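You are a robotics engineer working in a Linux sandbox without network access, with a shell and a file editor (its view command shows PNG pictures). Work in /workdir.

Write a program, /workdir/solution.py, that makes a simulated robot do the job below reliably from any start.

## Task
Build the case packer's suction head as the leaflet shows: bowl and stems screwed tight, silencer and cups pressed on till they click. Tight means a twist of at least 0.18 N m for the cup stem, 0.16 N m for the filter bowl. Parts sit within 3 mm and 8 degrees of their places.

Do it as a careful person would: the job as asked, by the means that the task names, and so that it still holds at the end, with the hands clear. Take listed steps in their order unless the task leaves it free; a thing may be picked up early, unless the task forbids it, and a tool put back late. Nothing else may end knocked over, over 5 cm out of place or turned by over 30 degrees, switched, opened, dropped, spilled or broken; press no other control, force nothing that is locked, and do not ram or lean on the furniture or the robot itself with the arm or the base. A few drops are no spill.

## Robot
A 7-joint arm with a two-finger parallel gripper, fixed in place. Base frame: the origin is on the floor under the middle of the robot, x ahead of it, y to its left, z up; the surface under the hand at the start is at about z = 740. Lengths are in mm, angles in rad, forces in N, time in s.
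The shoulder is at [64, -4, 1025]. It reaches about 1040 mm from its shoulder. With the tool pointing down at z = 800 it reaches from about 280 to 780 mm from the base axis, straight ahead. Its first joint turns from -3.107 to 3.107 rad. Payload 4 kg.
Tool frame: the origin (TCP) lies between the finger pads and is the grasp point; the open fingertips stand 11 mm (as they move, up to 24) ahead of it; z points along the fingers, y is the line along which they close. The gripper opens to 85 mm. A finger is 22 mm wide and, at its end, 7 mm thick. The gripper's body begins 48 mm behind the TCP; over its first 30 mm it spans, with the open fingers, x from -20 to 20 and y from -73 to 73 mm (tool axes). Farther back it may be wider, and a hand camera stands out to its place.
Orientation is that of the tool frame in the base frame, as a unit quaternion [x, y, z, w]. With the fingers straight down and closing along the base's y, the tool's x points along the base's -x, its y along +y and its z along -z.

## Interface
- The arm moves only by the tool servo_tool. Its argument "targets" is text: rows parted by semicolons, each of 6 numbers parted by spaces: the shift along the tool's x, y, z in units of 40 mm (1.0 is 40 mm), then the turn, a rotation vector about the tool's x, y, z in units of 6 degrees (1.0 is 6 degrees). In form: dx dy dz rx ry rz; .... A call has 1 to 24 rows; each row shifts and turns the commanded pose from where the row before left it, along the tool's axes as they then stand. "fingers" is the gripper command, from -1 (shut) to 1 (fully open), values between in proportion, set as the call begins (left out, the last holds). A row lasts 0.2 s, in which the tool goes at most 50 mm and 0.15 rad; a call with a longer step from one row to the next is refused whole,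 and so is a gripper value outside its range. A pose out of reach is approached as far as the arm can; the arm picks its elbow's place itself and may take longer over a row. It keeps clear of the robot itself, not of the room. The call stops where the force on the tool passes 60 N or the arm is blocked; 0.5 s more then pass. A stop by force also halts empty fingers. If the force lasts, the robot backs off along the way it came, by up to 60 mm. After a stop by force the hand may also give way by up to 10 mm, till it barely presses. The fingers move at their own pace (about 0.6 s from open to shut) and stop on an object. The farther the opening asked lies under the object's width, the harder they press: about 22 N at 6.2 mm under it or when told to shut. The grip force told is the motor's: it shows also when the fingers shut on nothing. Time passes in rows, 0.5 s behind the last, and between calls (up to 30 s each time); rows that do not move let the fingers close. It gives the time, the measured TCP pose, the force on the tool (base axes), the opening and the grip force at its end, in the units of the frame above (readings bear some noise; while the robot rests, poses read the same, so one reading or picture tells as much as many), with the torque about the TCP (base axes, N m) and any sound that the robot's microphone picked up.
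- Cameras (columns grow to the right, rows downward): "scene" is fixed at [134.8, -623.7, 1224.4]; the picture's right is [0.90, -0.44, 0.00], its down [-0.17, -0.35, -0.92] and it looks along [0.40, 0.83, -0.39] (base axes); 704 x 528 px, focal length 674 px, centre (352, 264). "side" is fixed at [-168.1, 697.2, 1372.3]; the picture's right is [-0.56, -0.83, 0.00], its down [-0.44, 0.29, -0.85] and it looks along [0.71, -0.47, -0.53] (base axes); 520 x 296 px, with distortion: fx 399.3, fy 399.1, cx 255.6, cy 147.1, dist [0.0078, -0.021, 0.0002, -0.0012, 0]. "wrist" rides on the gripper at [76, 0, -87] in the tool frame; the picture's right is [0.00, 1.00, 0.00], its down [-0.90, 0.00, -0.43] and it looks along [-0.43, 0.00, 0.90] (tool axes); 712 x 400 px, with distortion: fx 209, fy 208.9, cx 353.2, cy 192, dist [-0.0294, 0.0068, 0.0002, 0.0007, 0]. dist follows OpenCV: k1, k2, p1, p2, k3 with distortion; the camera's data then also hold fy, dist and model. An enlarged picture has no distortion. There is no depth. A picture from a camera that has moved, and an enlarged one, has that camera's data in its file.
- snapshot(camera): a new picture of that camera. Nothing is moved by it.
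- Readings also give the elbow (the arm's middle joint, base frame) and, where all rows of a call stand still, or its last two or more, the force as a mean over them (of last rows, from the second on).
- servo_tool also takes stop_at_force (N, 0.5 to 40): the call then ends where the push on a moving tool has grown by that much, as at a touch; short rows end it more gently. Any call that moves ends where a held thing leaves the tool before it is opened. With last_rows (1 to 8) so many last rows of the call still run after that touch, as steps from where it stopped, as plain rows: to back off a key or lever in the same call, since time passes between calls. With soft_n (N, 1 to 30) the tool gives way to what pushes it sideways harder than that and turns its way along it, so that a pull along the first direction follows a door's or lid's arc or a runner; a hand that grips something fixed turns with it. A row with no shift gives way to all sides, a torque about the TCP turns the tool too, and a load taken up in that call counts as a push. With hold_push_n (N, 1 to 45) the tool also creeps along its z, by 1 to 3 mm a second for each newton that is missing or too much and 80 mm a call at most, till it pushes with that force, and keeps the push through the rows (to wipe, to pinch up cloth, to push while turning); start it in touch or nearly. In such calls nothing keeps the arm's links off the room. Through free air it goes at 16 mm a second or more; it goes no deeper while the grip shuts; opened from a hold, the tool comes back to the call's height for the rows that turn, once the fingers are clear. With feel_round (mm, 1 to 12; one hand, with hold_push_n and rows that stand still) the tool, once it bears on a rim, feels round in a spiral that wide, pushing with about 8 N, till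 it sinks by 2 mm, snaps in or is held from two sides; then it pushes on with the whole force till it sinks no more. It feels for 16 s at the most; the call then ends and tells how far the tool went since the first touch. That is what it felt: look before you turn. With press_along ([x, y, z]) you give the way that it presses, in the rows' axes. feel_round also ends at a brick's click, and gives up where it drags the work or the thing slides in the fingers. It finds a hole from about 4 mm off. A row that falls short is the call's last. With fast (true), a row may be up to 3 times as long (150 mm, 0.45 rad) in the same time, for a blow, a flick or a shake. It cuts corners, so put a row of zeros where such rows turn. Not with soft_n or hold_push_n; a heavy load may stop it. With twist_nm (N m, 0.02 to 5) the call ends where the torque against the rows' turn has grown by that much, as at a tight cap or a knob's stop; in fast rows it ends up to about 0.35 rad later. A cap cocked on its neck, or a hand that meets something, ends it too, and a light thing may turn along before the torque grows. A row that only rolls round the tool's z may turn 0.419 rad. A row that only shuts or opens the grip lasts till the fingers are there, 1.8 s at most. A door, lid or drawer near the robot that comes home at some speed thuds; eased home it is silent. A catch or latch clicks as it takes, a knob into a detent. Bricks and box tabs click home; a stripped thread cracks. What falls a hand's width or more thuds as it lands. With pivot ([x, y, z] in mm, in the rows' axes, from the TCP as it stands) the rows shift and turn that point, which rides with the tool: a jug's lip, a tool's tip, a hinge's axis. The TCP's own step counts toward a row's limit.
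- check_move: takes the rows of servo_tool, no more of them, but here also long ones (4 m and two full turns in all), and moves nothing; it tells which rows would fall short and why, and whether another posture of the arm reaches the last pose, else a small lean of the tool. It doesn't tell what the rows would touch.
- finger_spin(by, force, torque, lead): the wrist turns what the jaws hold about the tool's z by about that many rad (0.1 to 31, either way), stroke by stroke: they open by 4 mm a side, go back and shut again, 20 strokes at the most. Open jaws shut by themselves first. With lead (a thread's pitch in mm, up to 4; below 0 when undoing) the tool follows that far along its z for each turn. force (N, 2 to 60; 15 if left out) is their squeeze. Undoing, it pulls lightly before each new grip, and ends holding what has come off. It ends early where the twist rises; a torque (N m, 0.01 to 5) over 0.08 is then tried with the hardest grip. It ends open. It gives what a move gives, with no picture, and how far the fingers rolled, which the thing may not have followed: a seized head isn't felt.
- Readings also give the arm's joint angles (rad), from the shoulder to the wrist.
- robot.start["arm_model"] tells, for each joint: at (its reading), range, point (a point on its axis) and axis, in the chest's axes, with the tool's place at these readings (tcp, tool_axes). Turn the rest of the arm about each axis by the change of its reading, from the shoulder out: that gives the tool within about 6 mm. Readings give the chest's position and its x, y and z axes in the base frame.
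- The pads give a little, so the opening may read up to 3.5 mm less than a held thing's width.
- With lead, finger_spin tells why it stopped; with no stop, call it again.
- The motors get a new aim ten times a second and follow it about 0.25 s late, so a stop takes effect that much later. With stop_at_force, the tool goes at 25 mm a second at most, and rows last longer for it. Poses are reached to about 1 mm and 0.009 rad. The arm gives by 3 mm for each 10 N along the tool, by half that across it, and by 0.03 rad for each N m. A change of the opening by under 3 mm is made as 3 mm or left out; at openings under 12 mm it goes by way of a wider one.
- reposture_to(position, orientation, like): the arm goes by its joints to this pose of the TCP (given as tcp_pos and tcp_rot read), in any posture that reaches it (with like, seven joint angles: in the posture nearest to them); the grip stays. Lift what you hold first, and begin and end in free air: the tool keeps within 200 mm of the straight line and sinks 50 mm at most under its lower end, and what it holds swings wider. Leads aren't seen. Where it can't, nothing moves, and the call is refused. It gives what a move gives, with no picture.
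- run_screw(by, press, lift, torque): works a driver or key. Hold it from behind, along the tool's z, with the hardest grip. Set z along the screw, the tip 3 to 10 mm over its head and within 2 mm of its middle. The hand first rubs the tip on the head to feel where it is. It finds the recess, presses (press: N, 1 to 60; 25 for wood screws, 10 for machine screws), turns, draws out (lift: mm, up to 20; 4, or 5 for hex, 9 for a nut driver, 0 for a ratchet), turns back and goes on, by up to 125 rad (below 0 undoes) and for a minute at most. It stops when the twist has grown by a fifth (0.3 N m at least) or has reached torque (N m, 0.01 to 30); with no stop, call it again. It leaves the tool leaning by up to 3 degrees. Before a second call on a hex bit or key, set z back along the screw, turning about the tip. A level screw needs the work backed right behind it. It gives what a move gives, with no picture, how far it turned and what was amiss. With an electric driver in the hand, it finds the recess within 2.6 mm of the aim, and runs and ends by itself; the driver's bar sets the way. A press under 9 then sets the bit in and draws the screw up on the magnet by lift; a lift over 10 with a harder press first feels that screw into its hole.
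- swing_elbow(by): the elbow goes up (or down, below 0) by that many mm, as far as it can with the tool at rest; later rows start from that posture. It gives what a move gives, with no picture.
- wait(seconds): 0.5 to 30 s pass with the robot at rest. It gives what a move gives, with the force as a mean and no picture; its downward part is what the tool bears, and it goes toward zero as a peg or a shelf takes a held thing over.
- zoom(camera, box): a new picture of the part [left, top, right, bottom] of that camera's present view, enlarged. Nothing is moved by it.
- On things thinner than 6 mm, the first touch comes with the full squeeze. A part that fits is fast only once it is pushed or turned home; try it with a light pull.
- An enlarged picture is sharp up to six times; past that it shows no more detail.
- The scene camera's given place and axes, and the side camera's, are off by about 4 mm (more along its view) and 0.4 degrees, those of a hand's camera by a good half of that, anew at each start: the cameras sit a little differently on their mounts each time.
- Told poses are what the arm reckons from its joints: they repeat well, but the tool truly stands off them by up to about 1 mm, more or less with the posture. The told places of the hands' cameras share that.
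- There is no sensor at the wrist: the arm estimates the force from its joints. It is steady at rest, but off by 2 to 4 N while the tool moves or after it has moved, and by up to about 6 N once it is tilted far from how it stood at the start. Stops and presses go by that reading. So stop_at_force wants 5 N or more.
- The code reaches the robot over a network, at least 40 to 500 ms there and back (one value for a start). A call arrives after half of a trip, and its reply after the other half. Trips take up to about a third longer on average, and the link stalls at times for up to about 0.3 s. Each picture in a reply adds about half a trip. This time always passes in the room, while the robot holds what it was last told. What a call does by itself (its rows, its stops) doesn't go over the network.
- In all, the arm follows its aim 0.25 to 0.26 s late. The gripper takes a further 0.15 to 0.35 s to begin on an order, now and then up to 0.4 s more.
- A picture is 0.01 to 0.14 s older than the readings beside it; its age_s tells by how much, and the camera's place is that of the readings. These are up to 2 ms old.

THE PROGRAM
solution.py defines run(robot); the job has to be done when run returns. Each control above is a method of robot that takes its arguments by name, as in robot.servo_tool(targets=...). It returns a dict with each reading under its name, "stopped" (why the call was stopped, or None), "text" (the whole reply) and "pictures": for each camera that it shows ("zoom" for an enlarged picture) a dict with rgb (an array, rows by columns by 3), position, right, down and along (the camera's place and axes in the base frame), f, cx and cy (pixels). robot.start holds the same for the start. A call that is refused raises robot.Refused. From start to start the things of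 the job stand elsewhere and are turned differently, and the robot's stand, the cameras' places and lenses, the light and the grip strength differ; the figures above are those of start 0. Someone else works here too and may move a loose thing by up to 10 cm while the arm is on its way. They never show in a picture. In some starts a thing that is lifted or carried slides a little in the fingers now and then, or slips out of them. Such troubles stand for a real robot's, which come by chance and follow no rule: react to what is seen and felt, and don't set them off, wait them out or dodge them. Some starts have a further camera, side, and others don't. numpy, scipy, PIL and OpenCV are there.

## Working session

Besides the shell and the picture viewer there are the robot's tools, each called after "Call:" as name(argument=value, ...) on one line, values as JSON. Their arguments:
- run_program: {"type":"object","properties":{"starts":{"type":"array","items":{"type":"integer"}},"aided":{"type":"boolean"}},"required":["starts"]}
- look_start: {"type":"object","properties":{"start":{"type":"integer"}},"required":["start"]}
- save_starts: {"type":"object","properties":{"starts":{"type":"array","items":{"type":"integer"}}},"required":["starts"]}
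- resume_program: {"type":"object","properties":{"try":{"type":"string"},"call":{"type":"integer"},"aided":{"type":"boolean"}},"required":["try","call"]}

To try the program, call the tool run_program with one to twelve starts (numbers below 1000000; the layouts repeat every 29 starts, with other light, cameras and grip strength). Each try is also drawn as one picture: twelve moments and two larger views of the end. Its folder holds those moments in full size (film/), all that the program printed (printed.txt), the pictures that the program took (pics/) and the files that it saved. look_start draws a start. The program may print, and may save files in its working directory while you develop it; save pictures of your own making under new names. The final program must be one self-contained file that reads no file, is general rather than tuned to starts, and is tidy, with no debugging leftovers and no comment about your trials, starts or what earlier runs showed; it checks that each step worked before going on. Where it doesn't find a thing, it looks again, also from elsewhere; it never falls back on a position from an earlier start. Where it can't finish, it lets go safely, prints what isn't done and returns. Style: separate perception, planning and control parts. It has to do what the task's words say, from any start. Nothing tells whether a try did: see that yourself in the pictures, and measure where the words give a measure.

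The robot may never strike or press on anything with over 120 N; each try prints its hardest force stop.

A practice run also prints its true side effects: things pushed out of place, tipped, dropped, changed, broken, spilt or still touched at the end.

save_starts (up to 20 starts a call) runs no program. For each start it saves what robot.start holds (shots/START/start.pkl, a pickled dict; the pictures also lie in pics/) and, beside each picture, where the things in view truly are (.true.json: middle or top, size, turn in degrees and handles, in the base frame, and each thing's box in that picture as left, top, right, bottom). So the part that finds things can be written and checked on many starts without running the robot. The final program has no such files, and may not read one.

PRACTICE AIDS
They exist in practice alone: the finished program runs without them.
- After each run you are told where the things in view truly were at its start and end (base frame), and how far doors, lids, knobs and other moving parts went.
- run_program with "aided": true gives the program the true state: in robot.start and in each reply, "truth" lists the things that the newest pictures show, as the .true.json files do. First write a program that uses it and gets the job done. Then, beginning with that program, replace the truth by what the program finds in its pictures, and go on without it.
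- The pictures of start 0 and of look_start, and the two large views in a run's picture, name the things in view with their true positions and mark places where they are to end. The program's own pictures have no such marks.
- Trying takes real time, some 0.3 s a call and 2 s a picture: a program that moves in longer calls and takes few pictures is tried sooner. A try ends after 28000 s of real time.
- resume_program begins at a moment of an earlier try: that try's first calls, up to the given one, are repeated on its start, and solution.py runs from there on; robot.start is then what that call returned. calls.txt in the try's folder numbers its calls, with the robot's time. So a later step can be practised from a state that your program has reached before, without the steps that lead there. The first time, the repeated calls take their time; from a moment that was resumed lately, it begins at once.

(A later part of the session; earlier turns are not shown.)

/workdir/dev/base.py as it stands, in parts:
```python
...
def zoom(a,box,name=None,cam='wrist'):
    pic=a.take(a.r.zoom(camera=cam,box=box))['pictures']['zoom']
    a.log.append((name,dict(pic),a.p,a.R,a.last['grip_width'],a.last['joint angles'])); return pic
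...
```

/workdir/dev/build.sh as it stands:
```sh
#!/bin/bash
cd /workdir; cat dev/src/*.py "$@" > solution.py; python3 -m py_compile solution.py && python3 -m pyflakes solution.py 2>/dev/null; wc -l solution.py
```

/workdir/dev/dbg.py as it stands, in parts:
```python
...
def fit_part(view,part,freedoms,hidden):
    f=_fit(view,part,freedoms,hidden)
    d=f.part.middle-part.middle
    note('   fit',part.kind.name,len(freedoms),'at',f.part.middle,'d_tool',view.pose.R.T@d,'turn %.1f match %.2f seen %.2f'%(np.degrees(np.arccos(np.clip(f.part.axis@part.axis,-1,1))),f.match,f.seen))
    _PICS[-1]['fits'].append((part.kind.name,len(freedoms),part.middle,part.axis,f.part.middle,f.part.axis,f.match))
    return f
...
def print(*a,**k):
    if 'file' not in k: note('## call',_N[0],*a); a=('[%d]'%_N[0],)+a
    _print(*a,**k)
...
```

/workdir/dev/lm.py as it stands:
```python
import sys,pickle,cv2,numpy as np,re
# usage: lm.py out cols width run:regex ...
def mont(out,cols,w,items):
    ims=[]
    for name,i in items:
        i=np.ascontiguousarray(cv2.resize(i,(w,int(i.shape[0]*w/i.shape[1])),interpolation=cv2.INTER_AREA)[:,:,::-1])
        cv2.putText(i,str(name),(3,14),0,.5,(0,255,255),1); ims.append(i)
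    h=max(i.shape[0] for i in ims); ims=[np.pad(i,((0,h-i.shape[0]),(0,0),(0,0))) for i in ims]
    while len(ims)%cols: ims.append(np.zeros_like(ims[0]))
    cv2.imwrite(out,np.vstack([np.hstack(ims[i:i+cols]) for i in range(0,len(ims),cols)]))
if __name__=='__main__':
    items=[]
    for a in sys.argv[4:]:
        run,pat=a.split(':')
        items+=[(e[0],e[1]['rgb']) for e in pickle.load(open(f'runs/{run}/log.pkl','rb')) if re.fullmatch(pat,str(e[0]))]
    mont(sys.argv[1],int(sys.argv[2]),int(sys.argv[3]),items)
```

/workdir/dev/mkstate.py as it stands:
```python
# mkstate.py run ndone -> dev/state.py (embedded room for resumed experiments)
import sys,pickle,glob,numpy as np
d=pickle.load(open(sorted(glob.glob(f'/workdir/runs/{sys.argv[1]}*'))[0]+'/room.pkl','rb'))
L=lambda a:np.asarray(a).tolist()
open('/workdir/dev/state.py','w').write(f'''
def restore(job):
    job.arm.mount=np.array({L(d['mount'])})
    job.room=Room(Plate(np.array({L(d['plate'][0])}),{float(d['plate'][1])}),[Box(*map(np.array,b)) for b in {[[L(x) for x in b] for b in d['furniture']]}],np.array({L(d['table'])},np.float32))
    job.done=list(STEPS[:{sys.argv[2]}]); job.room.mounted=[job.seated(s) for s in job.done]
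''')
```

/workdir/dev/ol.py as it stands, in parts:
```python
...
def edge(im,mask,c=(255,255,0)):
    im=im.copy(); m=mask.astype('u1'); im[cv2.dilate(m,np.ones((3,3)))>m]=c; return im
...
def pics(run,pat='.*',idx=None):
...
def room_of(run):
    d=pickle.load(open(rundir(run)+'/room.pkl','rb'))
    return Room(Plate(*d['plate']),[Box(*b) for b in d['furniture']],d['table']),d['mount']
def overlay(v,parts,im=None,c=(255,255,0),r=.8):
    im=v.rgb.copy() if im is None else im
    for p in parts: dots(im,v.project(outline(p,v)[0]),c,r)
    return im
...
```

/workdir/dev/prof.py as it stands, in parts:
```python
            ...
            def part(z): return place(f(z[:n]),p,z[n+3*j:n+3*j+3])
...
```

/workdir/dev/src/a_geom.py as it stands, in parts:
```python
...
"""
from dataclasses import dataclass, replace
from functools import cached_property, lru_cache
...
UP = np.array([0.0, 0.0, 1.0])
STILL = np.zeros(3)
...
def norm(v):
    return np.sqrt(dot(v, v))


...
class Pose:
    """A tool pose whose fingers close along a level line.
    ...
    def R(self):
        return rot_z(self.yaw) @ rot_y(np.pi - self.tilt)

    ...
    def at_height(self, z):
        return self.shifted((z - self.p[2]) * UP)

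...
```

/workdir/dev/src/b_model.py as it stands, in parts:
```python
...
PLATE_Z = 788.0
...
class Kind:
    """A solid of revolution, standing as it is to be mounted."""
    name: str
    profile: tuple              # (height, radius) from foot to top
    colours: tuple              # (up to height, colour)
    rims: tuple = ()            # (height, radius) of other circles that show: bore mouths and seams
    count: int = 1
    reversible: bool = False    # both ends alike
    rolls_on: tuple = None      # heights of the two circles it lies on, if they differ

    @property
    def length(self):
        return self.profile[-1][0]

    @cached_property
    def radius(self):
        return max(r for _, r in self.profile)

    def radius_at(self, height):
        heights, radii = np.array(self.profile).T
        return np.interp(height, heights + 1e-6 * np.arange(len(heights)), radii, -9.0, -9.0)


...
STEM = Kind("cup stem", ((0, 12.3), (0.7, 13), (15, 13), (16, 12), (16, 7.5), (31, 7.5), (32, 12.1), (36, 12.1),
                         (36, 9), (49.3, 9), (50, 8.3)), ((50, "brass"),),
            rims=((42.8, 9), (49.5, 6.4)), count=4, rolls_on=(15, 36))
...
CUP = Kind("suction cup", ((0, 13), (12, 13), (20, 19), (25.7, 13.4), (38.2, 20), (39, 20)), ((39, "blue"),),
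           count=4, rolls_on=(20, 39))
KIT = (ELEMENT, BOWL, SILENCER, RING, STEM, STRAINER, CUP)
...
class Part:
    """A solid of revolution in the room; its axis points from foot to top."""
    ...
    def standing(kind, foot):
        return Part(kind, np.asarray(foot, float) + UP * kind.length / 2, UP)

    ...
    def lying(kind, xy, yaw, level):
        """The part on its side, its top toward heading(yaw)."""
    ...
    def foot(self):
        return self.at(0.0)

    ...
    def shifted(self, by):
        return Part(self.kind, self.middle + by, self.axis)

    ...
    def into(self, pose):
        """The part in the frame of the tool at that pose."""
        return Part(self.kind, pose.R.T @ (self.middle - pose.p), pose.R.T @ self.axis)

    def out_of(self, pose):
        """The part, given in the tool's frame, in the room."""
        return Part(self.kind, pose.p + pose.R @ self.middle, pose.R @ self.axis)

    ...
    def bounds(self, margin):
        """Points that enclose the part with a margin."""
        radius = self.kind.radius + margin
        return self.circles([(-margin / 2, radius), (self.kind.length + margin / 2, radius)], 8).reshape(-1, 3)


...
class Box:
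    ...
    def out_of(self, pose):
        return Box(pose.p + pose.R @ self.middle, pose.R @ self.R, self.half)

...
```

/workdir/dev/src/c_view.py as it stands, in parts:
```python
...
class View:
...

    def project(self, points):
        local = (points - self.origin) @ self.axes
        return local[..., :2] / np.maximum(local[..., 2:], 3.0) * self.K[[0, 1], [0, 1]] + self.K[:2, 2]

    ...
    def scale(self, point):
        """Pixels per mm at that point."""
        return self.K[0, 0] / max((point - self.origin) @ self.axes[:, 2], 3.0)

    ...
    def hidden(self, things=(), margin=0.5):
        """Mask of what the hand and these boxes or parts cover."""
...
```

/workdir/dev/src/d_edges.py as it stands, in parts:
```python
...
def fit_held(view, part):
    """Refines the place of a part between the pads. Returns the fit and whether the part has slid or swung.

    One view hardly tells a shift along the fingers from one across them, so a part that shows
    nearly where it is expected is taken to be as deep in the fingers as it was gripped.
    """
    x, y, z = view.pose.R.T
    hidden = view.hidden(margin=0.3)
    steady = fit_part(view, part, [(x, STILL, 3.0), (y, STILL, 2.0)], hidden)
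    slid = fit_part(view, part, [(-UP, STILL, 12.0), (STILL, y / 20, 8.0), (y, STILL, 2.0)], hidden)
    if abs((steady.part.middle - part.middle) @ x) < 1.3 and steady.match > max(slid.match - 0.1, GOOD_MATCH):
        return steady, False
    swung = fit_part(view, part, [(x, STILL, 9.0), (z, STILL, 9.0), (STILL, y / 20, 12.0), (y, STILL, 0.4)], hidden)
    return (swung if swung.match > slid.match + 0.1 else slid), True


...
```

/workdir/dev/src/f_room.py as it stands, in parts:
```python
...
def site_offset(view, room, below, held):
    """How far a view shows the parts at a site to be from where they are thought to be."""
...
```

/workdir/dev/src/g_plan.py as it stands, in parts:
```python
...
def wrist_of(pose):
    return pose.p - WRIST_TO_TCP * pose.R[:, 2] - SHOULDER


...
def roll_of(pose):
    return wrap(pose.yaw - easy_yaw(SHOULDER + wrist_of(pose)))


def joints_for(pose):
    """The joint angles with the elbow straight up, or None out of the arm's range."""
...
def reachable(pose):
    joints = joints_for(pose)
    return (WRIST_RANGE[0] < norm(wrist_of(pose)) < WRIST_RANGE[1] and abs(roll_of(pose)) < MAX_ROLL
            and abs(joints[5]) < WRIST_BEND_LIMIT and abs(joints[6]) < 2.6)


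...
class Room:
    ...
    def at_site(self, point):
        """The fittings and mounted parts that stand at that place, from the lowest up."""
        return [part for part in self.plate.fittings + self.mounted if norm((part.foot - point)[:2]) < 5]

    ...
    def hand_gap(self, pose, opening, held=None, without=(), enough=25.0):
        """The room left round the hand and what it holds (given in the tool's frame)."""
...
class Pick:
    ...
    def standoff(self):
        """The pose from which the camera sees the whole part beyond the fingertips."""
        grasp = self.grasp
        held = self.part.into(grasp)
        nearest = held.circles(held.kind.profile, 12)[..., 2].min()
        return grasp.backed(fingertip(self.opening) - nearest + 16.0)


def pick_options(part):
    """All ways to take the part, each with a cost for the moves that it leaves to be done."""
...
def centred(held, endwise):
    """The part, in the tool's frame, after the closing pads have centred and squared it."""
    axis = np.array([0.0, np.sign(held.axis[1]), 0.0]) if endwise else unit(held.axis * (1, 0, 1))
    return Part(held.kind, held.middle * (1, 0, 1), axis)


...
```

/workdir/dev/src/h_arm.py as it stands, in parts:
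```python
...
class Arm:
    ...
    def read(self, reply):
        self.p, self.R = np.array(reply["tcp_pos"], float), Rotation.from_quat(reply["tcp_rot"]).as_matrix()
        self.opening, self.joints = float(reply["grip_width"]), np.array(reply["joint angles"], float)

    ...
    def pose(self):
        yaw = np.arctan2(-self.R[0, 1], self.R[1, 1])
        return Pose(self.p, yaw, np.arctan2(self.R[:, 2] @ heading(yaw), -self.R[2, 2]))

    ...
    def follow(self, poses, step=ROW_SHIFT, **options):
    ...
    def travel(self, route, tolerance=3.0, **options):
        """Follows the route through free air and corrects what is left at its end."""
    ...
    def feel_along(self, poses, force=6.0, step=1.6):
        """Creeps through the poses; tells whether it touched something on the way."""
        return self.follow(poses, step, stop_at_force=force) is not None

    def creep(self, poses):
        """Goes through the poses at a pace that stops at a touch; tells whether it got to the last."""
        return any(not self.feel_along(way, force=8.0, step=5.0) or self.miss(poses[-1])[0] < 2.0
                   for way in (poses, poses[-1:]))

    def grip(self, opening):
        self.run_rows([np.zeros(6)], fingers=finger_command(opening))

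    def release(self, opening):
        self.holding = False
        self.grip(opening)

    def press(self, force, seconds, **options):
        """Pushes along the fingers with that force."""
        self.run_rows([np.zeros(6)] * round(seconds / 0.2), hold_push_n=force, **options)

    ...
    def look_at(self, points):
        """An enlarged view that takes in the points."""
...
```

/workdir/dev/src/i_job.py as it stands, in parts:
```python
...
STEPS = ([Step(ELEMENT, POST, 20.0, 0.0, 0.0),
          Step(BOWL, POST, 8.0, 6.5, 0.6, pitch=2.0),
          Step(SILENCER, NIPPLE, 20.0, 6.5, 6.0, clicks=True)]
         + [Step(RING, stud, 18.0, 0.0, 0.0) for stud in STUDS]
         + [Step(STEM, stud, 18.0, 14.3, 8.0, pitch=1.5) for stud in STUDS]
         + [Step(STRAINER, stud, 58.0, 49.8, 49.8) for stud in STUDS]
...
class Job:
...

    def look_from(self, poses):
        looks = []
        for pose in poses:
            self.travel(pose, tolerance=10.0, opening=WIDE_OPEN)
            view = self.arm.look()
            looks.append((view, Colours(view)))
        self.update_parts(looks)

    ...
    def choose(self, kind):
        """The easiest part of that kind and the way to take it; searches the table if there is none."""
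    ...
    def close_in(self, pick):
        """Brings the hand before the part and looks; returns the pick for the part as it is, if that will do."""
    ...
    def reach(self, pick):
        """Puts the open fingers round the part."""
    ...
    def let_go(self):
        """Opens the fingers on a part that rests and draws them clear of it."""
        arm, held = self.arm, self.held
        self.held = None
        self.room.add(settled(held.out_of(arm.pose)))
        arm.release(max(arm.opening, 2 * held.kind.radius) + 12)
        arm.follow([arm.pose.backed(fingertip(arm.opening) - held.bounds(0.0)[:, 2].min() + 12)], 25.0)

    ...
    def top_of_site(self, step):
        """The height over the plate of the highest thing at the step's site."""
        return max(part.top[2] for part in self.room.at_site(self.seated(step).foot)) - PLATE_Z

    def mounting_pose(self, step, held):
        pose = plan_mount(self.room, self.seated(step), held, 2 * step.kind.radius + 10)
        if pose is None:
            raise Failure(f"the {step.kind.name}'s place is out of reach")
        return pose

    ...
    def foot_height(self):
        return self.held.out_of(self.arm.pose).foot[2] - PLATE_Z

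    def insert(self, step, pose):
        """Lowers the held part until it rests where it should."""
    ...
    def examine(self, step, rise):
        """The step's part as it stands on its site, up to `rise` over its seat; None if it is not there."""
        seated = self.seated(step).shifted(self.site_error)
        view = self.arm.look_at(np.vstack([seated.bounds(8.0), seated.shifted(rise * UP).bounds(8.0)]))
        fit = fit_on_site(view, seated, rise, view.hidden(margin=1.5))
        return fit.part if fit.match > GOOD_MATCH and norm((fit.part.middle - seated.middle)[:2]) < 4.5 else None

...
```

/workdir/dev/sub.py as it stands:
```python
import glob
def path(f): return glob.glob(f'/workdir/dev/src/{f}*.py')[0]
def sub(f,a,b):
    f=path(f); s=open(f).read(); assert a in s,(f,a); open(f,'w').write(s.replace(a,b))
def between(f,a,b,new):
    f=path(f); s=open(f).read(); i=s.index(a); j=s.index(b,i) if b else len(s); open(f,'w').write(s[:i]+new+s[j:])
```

View /tmp/m.png

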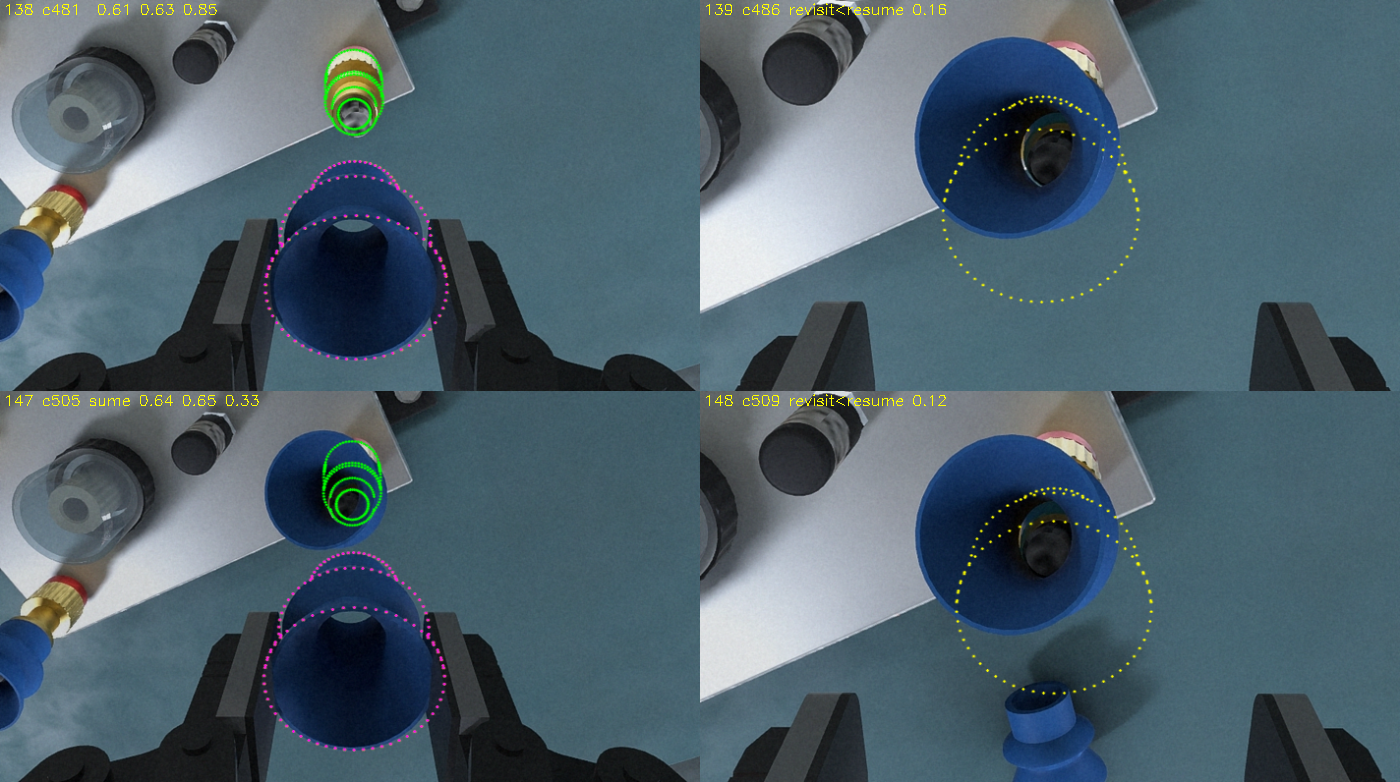

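```bash
cd /workdir
python3 - <<'E'
import sys; sys.path.insert(0,'dev')
from sub import *
sub('a','from dataclasses','from copy import copy\nfrom dataclasses')
sub('c','''    def project(self, points):''','''    def narrowed(self, factor):
        """The view in which a part looks as it does when the fingers squash it by that factor."""
        view = copy(self)
        view.K = self.K @ np.diag([factor, 1.0, 1.0])
        return view

    def project(self, points):''')
sub('c','return self.K[0, 0] / max','return self.K[1, 1] / max')
sub('b','''    rolls_on: tuple = None      # heights of the two circles it lies on, if they differ
''','''    rolls_on: tuple = None      # heights of the two circles it lies on, if they differ
    soft: bool = False          # squashes in a grip
''')
sub('b','count=4, rolls_on=(20, 39))','count=4, rolls_on=(20, 39), soft=True)')
sub('d','''    hidden = view.hidden(margin=0.3)
    steady''','''    hidden = view.hidden(margin=0.3)
    if part.kind.soft:
        view = view.narrowed(view.opening / (2 * part.kind.radius))
    steady''')
E
cat > /tmp/a.py <<'E'
exec(open('/workdir/dev/ol.py').read())
for run in ('021_start5','022_start5'):
  for v in pics(run):
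    if 'held' in v.e:
        held=Part(CUP,*v.e['held']).out_of(v.pose)
        x,y,z=v.pose.R.T; hid=v.hidden(margin=.3); s='w%.1f'%v.opening
        for k in (39,40,41):
            q=v.narrowed(v.opening/k)
            f=fit_part(q,held,[(x,STILL,3.),(y,STILL,2.)],hid)
            s+=' | %s %.2f'%((v.pose.R.T@(f.part.middle-held.middle))[:2],f.match)
        f=fit_part(v.narrowed(v.opening/40),held,[(x,STILL,3.),(z,STILL,3.),(STILL,y/20,3.),(y,STILL,2.)],hid)
        print(s,'||',v.pose.R.T@(f.part.middle-held.middle),v.pose.R.T@f.part.axis,'%.2f'%f.match)
E
python3 /tmp/a.py
```

```text
w35.1 | [ 0.06 -0.24] 0.95 | [ 0.11 -0.27] 0.92 | [ 0.4  -0.65] 0.74 || [ 0.66 -0.29 -0.69] [ 0.03 -0.   -1.  ] 0.98
w33.2 | [ 0.93 -0.58] 0.91 | [ 1.06 -0.57] 0.75 | [ 1.14 -0.68] 0.63 || [ 1.52 -0.7  -0.69] [ 0.03  0.   -1.  ] 0.84
w31.9 | [ 0.48 -0.26] 0.91 | [ 0.74 -0.44] 0.85 | [ 0.8  -0.72] 0.74 || [ 0.68 -0.49  0.12] [ 0.03 -0.   -1.  ] 0.92
w26.4 | [ 0.02 -0.63] 0.85 | [ 0.26 -0.68] 0.87 | [ 0.39 -0.7 ] 0.84 || [-0.39 -0.77  1.63] [ 0.02 -0.   -1.  ] 0.96
w26.4 | [ 0.76 -0.88] 0.90 | [ 0.83 -1.07] 0.91 | [ 0.96 -1.39] 0.85 || [ 0.31 -1.09  1.68] [ 0.03  0.   -1.  ] 0.95
w26.8 | [ 0.49 -0.56] 0.87 | [ 0.58 -0.83] 0.93 | [ 0.6  -0.84] 0.87 || [-0.22 -0.86  2.08] [ 0.03  0.   -1.  ] 0.97
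w26.0 | [ 0.18 -0.9 ] 0.88 | [ 0.39 -1.23] 0.82 | [ 0.34 -1.32] 0.72 || [ 0.8  -1.16 -0.57] [ 0.03 -0.   -1.  ] 0.95
w25.6 | [ 0.68 -1.25] 0.88 | [ 1.32 -1.15] 0.80 | [ 1.4  -1.21] 0.71 || [ 1.57 -1.34 -1.14] [ 0.02  0.   -1.  ] 0.94
w26.0 | [ 0.34 -0.68] 0.90 | [ 0.52 -1.09] 0.85 | [ 1.04 -0.77] 0.76 || [ 0.31 -0.81  0.96] [ 0.02  0.   -1.  ] 0.97
w26.8 | [ 0.77 -0.4 ] 0.89 | [ 0.81 -0.66] 0.92 | [ 0.84 -0.8 ] 0.89 || [ 0.12 -0.71  1.91] [ 0.02  0.   -1.  ] 0.92
w26.8 | [-1.35 -1.97] 0.57 | [-1.39 -1.64] 0.67 | [-1.19 -1.3 ] 0.68 || [-2.54 -1.23  2.87] [ 0.8  0.  -0.6] 1.00
w25.3 | [ 2.74 -0.65] 0.74 | [ 2.7  -0.64] 0.75 | [ 2.67 -0.14] 0.64 || [ 2.37 -0.7   0.41] [0.93 0.   0.35] 0.80
w26.8 | [ 2.23 -1.91] 0.56 | [ 2.18 -1.53] 0.71 | [ 1.98 -1.58] 0.77 || [ 0.9  -1.58  1.34] [-1.   -0.   -0.07] 0.95
```

```bash
cd /workdir; cat > dev/x3.py <<'E'

def experiment(job):
    restore(job); arm=job.arm; room=job.room
    room.loose=[Part.standing(CUP,(475,-198,740))]
    def side(tag):
        for cam in ('scene',):
            pic=job.arm.robot.snapshot(camera=cam)['pictures'][cam]
            c=job.seated(step).middle+10*UP
            l=c-pic['position']; u=pic['cx']+pic['f']*(l@pic['right'])/(l@pic['along']); v=pic['cy']+pic['f']*(l@pic['down'])/(l@pic['along'])
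            z=job.arm.robot.zoom(camera=cam,box=[int(u-59),int(v-44),int(u+59),int(v+44)])['pictures']['zoom']
            cv2.imwrite('side_%s.png'%tag,np.asarray(z['rgb'],np.uint8)[...,::-1])
    def rise():
        part=job.examine(step,16); return part and round(part.foot[2]-PLATE_Z-step.seat,1)
    st=lambda:'w%.1f g%.1f %s'%(arm.opening,arm.reply['grasp_force'],(arm.reply['stopped'] or '')[8:32])
    for i,(dx,dy) in enumerate(((0,0),(1,0),(0,1),(-1,0),(0,-1),(1.8,0),(0,1.8),(-1.8,0),(0,-1.8),(2.6,0))):
      step=STEPS[15+(0,2,3)[i%3]]
      try:
        pick=None
        while pick is None: pick=job.close_in(job.choose(CUP))
        if not pick.ready_to_mount: print('not upright'); return
        job.reach(pick); p0=arm.pose; arm.grip(0)
        job.held=centred(pick.part.into(arm.pose),False)
        arm.follow([pick.standoff],25.0)
        seated=job.seated(step); pose=job.mounting_pose(step,job.held); below=room.at_site(seated.foot)
        job.travel(pose.shifted((job.top_of_site(step)+56-step.seat)*UP))
        view=arm.look_at(np.vstack([job.held.out_of(arm.pose).bounds(6.0)]+[p.bounds(14.0) for p in below]))
        def fit(view):
            x,y,z=view.pose.R.T; k=view.opening/39.3
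            f=fit_part(view.narrowed(k),job.held.out_of(view.pose),[(x,STILL,3.),(y,STILL,2.)],view.hidden(margin=.3))
            h=f.part.into(view.pose); return Part(CUP,h.middle*(1,k,1),h.axis),f.match
        h,m=fit(view); job.held=h
        err=site_offset(view,room,below,job.held.out_of(view.pose)); job.site_error=err
        pose=pose.shifted(seated.foot+err-job.held.out_of(pose).foot+pose.R@np.array([dx,dy,0]))
        at=lambda h:pose.shifted((h-step.seat)*UP); top=job.top_of_site(step)
        arm.creep([at(top+16),at(top+3)])
        arm.grip(37); a=st()
        h2,m2=fit(arm.look_at(job.held.out_of(arm.pose).bounds(10.0)))
        print('OFF',dx,dy,'held',h.middle[:2],'%.2f'%m,'relaxed',a,h2.middle[:2],'%.2f'%m2)
        arm.feel_along([at(top),at(step.rest)])
        print(' felt %.1f'%job.foot_height(),st(),'miss',(arm.R.T@(arm.p-pose.p))[:2])
        arm.release(43); side('%da'%i)
        arm.follow([at(top+15)],20.); r=rise()
        if r is None or r>3:
            arm.release(72); across=Pose(at(52).p,pose.yaw+np.pi/2*(1 if roll_of(pose)<0 else -1))
            across=across.shifted((seated.foot+err-across.p)*(1,1,0))
            arm.follow([across.at_height(arm.p[2])]); arm.creep([across]); arm.grip(41); a=st(); side('%db'%i)
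            arm.release(60); arm.follow([across.shifted(30*UP)]); arm.follow([at(top+15)]); r=(r,a,rise())
        arm.follow([at(step.rest)],5.0); arm.grip(0); a=st()
        arm.press(12.0,1.6,soft_n=2.0)
        print(' rise',r,'regrip',a,'press %.1f'%job.foot_height(),arm.sounds)
        arm.follow([at(top+25)],4.0); arm.sounds.clear()
        p=pick.grasp
        job.travel(p.shifted(30*UP)); arm.feel_along([p.shifted(-20*UP)],step=2.5); job.let_go()
      except Setback as e: print('setback',e)
E
dev/build.sh dev/dbg.py dev/state.py dev/x3.py
```

```text
2172 solution.py
```

Call:
resume_program(try="020_start5", call=457)

```text
start 5: the program ran to its end; ended at 1581 s after 118 calls; force stops 0; side effects: none; picture: runs/023_start5/film.png
truly, at the start (base frame, mm): spacer ring middle [569.0, 14.0, 744.0], turned -22.0 degrees; dust strainer middle [685.0, -555.0, 749.0], turned -109.0 degrees; spacer ring middle [653.0, 160.0, 744.0], turned -120.0 degrees; dust strainer middle [785.0, -585.0, 749.0], turned 173.0 degrees; dust strainer middle [473.0, -554.0, 749.0], turned 64.0 degrees; spacer ring middle [495.0, 217.0, 744.0], turned 76.0 degrees; filter element middle [490.0, -89.0, 758.0], turned -43.0 degrees; cup stem middle [670.0, -47.0, 752.0], turned -131.0 degrees; suction cup middle [732.0, -446.0, 759.0], turned 94.0 degrees; cup stem middle [412.0, 100.0, 752.0], turned -55.0 degrees; suction cup middle [474.0, -198.0, 759.0], turned 111.0 degrees; cup stem middle [381.0, 173.0, 752.0], turned -143.0 degrees; suction cup middle [592.0, -662.0, 759.0], turned -67.0 degrees; cup stem middle [640.0, 45.0, 752.0], turned -154.0 degrees; suction cup middle [330.0, -292.0, 759.0], turned 79.0 degrees; filter bowl middle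 [549.0, 96.0, 765.0], turned -75.0 degrees
truly, at the end (base frame, mm): spacer ring middle [552.0, -112.0, 792.0], turned -67.0 degrees; dust strainer middle [638.0, -112.0, 847.0], turned -78.0 degrees; dust strainer middle [552.0, -289.0, 847.0], turned -180.0 degrees; spacer ring middle [638.0, -287.0, 792.0], turned -7.0 degrees; dust strainer middle [552.0, -113.0, 847.0], turned 102.0 degrees; spacer ring middle [553.0, -288.0, 792.0], turned 94.0 degrees; dust strainer middle [638.0, -288.0, 847.0], turned 26.0 degrees; filter element middle [596.0, -172.0, 806.0], turned -50.0 degrees; cup stem middle [552.0, -112.0, 821.0], turned -110.0 degrees; suction cup middle [732.0, -446.0, 759.0], turned 94.0 degrees; cup stem middle [638.0, -288.0, 821.0], turned -125.0 degrees; suction cup middle [465.0, -222.0, 758.0], turned 151.0 degrees; cup stem middle [552.0, -288.0, 821.0], turned 48.0 degrees; suction cup middle [592.0, -662.0, 759.0], turned -67.0 degrees; cup stem middle [638.0, -112.0, 821.0], turned -69.0 degrees; suction cup middle [312.0, -307.0, 758.0], turned 120.0 degrees
[10] OFF 0 0 held [-0.05 -0.68] 0.94 relaxed w37.6 g0.2  [ 2.21 -0.4 ] 0.16
[11]  felt 58.4 w37.6 g0.3 in row 13: the force on  miss [1.09 1.22]
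[25]  rise (None, 'w41.6 g0.1 ', None) regrip w12.0 g37.9  press 57.6 []
[46] OFF 1 0 held [-0.53 -0.38] 0.95 relaxed w37.2 g0.0  [-0.84  1.31] 0.22
[47]  felt 59.7 w37.2 g0.2 in row 13: the force on  miss [2.05 0.48]
[61]  rise (None, 'w41.2 g0.0 ', None) regrip w39.5 g37.1  press 43.1 ['snap']
[76] OFF 0 1 held [ 0.17 -0.79] 0.89 relaxed w37.6 g0.0  [-1.58 -0.65] 0.17
[77]  felt 52.7 w37.6 g0.4 in row 18: the force on  miss [0.47 0.92]
[91]  rise (None, 'w41.6 g0.1 ', None) regrip w35.9 g37.3  press 57.9 []
[104] not upright
real 192 s, cpu 14 s
```

```bash
cd /workdir; cat dev/t7.py; grep "update_parts" runs/020_start7/log.txt | tail -1 | cut -c1-600; python3 - <<'E'
exec(open('/workdir/dev/ol.py').read())
room,m=room_of('020_start7')
print(room.plate.xy,np.degrees(room.plate.yaw))
for b in room.furniture: print(b.middle,b.half,np.degrees(np.arctan2(b.R[1,1],b.R[0,1]))-90)
vs=pics('020_start7','look_from')
p=Part.lying(STEM,(860,102),np.radians(36),740)
vs=sorted(vs,key=lambda v:norm(v.origin-p.middle))[:2]
out=[]
for v in vs:
    im=overlay(v,[p])
    for b in room.furniture: im=edge(im,v.hidden([b],0)&~v.hidden(margin=0),(255,0,0))
    out.append((v.name,im))
mont('/tmp/m.png',2,900,out)
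E
```

```text
exec(open('dev/ol.py').read())
def room_of(run):
    V=views(run,r's\d+'); looks=[(v,Colours(v)) for v in V]
    plate=find_plate(looks); ground=free_map(looks,TABLE_Z); leaf=find_leaflet(ground,plate); clut,hull=find_clutter(ground,plate.boxes+leaf)
    room=Room(plate,leaf+clut,hull); per=[]
    for v,c in looks:
        hid=c.hand|v.hidden(room.fixed,4); per.append((v,hid,[s for s in detect(v,c,hid) if room.on_table(s.part.middle,15)]))
    room.loose=merge_sightings(per); return room
for run in sys.argv[1:]:
    room=room_of(run); print(run, [bool(reachable(p)) for p in survey_poses(Pose(np.ones(3),0))+survey_poses(Pose(np.ones(3),0),True)+calibration_poses(room.plate)])
    for p in list(room.loose):
        t=time.time(); k,c=plan_pick(room,p); s=''
        if k:
            s='cost %.1f roll %4.0f tilt %3.0f lean %3.0f end %d slack %2d gap %.1f'%(c,np.degrees(roll_of(k.grasp)),np.degrees(k.tilt),np.degrees(k.lean),k.endwise,k.slack,room.hand_gap(k.grasp,k.opening,without=[p]))
            if not k.ready_to_mount:
                i=room.loose.index(p); room.loose.remove(p); held=k.part.into(k.grasp); d=plan_set_down(room,held,k.width,k.lean,k.grasp)
                s+=' -> %s %s'%(d and d.p.round(),d and held.out_of(d).axis)
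                if d: r=plan_route(room,k.grasp.shifted(30*UP),d.shifted(30*UP),k.width,held); s+=' z %.0f n %d'%(r[1].p[2],len(r))
                room.loose.insert(i,p)
        if not k or c>.5: print('  %-8s'%p.kind.name.split()[-1],p.middle[:2].round(),s,'%.1fs'%(time.time()-t))
   update_parts strainer [ 487. -240.  750.] up; cup [ 531. -285.  759.] up; cup [ 588. -352.  760.] up; strainer [ 489. -497.  750.] up; strainer [ 535. -434.  749.] up; cup [ 451. -374.  760.] up; cup [ 437. -487.  760.] up; strainer [ 745. -166.  750.] up; stem [860. 102. 753.] yaw-60 (4.5s)
[ 645.14 -150.12] 90.3114026252415
[ 932.33 -162.52  860.03] [ 30.   214.   149.38] -6.5
[ 949.29 -164.45  746.  ] [110. 214.   6.] -6.5
[ 989.04 -168.98  820.  ] [ 70. 214.  80.] -6.5
[1030.12  326.27  790.  ] [100.92 120.48  50.  ] 3.814074993133545
```

View /tmp/m.png

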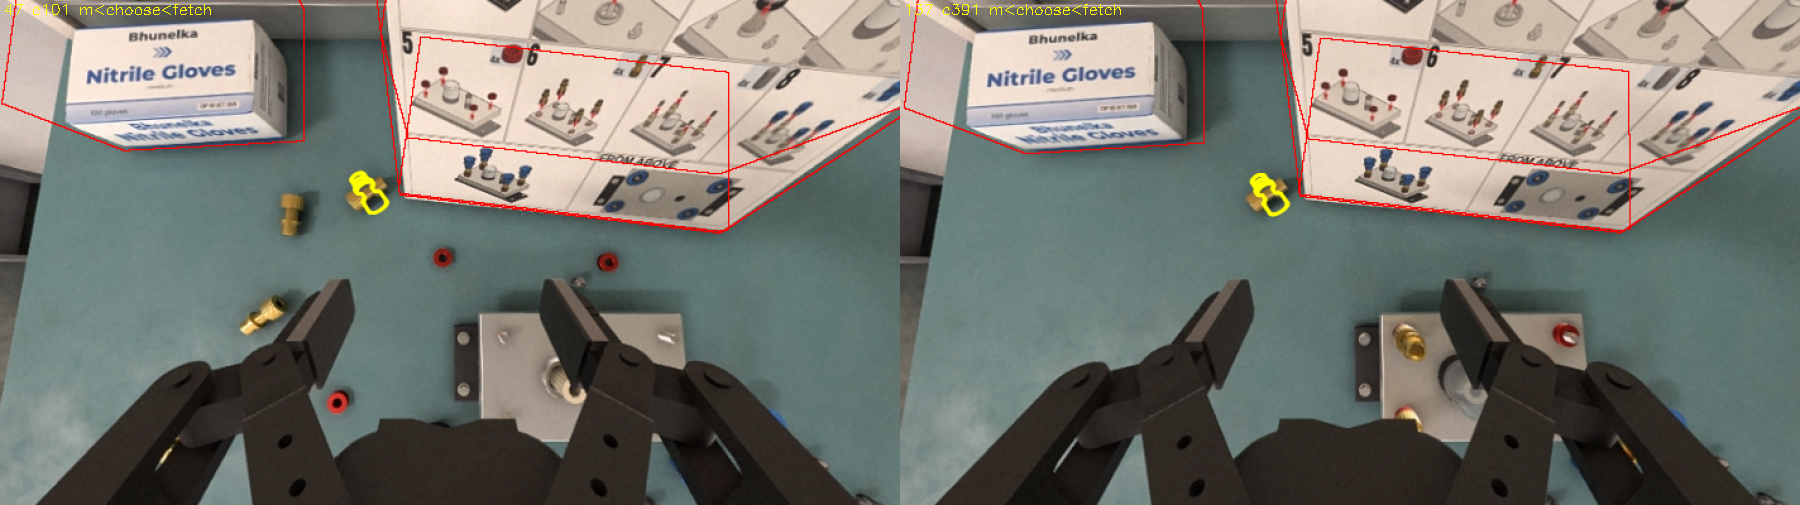

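```bash
cd /workdir; cat > /tmp/a.py <<'E'
exec(open('/workdir/dev/ol.py').read())
room,m=room_of('020_start7')
p=Part.lying(STEM,(860,102),np.radians(-60),740); room.loose=[p]
for c,k in pick_options(p):
    if reachable(k.grasp) or (k.endwise and k.aside==0 and k.tilt<0 and abs(roll_of(k.grasp))<1):
        held=k.part.into(k.grasp)
        print('%.1f'%c,k.endwise,k.aside,'tilt %.0f roll %.0f'%(np.degrees(k.tilt),np.degrees(roll_of(k.grasp))),reachable(k.grasp),reachable(k.standoff),'wr %.0f'%norm(wrist_of(k.grasp)),joints_for(k.grasp),['%.1f'%room.hand_gap(q,k.opening,h,[p]) for q,h in ((k.grasp,None),(k.standoff,held),(k.standoff.shifted(45*UP),held))])
E
python3 /tmp/a.py; grep -n "choose stem\|^## " runs/020_start7/log.txt | cut -c1-120
```

```text
9.2 True 0.0 tilt -12 roll 25 False False wr 746 None ['-7.1', '4.2', '23.6']
9.4 True 0.0 tilt -24 roll 27 True True wr 687 [ 0.05  1.23  0.    0.73 -0.25  0.82  0.61] ['-2.5', '7.5', '25.0']
10.8 True 7.0 tilt -24 roll 27 True True wr 681 [ 0.05  1.21  0.    0.78 -0.26  0.8   0.63] ['-4.3', '9.1', '25.0']
10.8 True -7.0 tilt -24 roll 27 True True wr 694 [ 0.06  1.25  0.    0.68 -0.25  0.85  0.6 ] ['-5.7', '5.1', '25.0']
9.6 True 0.0 tilt -36 roll 29 True True wr 636 [ 0.01  1.14  0.    1.06 -0.69  0.47  1.06] ['-2.5', '9.9', '25.0']
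9.8 True 0.0 tilt -45 roll 31 True True wr 604 [-0.02  1.13  0.    1.23 -1.38  0.38  1.77] ['-2.7', '11.8', '25.0']
9.9 True 0.0 tilt -54 roll 33 True True wr 580 [-0.05  1.15  0.    1.34  1.17 -0.5  -0.76] ['-2.6', '13.4', '25.0']
10.1 True 0.0 tilt -61 roll 34 True True wr 568 [-0.07  1.19  0.    1.4   0.93 -0.66 -0.5 ] ['-3.0', '11.4', '25.0']
434:   choose stem [702. 227. 753.] yaw120 roll 84 tilt 40 lean -52 end 0 slack 16 aside 0 (0.2s)
456:   choose stem [652. 103. 765.] up roll 0 tilt 0 lean 0 end 0 slack 16 aside 0 (0.4s)
490:   choose stem [829. 199. 753.] yaw180 roll -21 tilt -54 lean 38 end 0 slack 16 aside 0 (0.1s)
511:   choose stem [514.  81. 765.] up roll 0 tilt 0 lean 0 end 0 slack 16 aside 0 (0.3s)
546:   choose stem [535. 320. 753.] yaw160 roll -53 tilt 0 lean 0 end 0 slack 16 aside 0 (0.1s)
567:   choose stem [617.  97. 753.] yaw-170 roll -0 tilt -54 lean 38 end 0 slack 16 aside 0 (0.1s)
588:   choose stem [515.  81. 765.] up roll 0 tilt 0 lean 0 end 0 slack 16 aside 0 (0.3s)
738:## call 395 Stopped: no cup stem was found within reach.
741:## call 397 Not mounted: cup stem, dust strainer, dust strainer, dust strainer, dust strainer, suction cup, suction 
```

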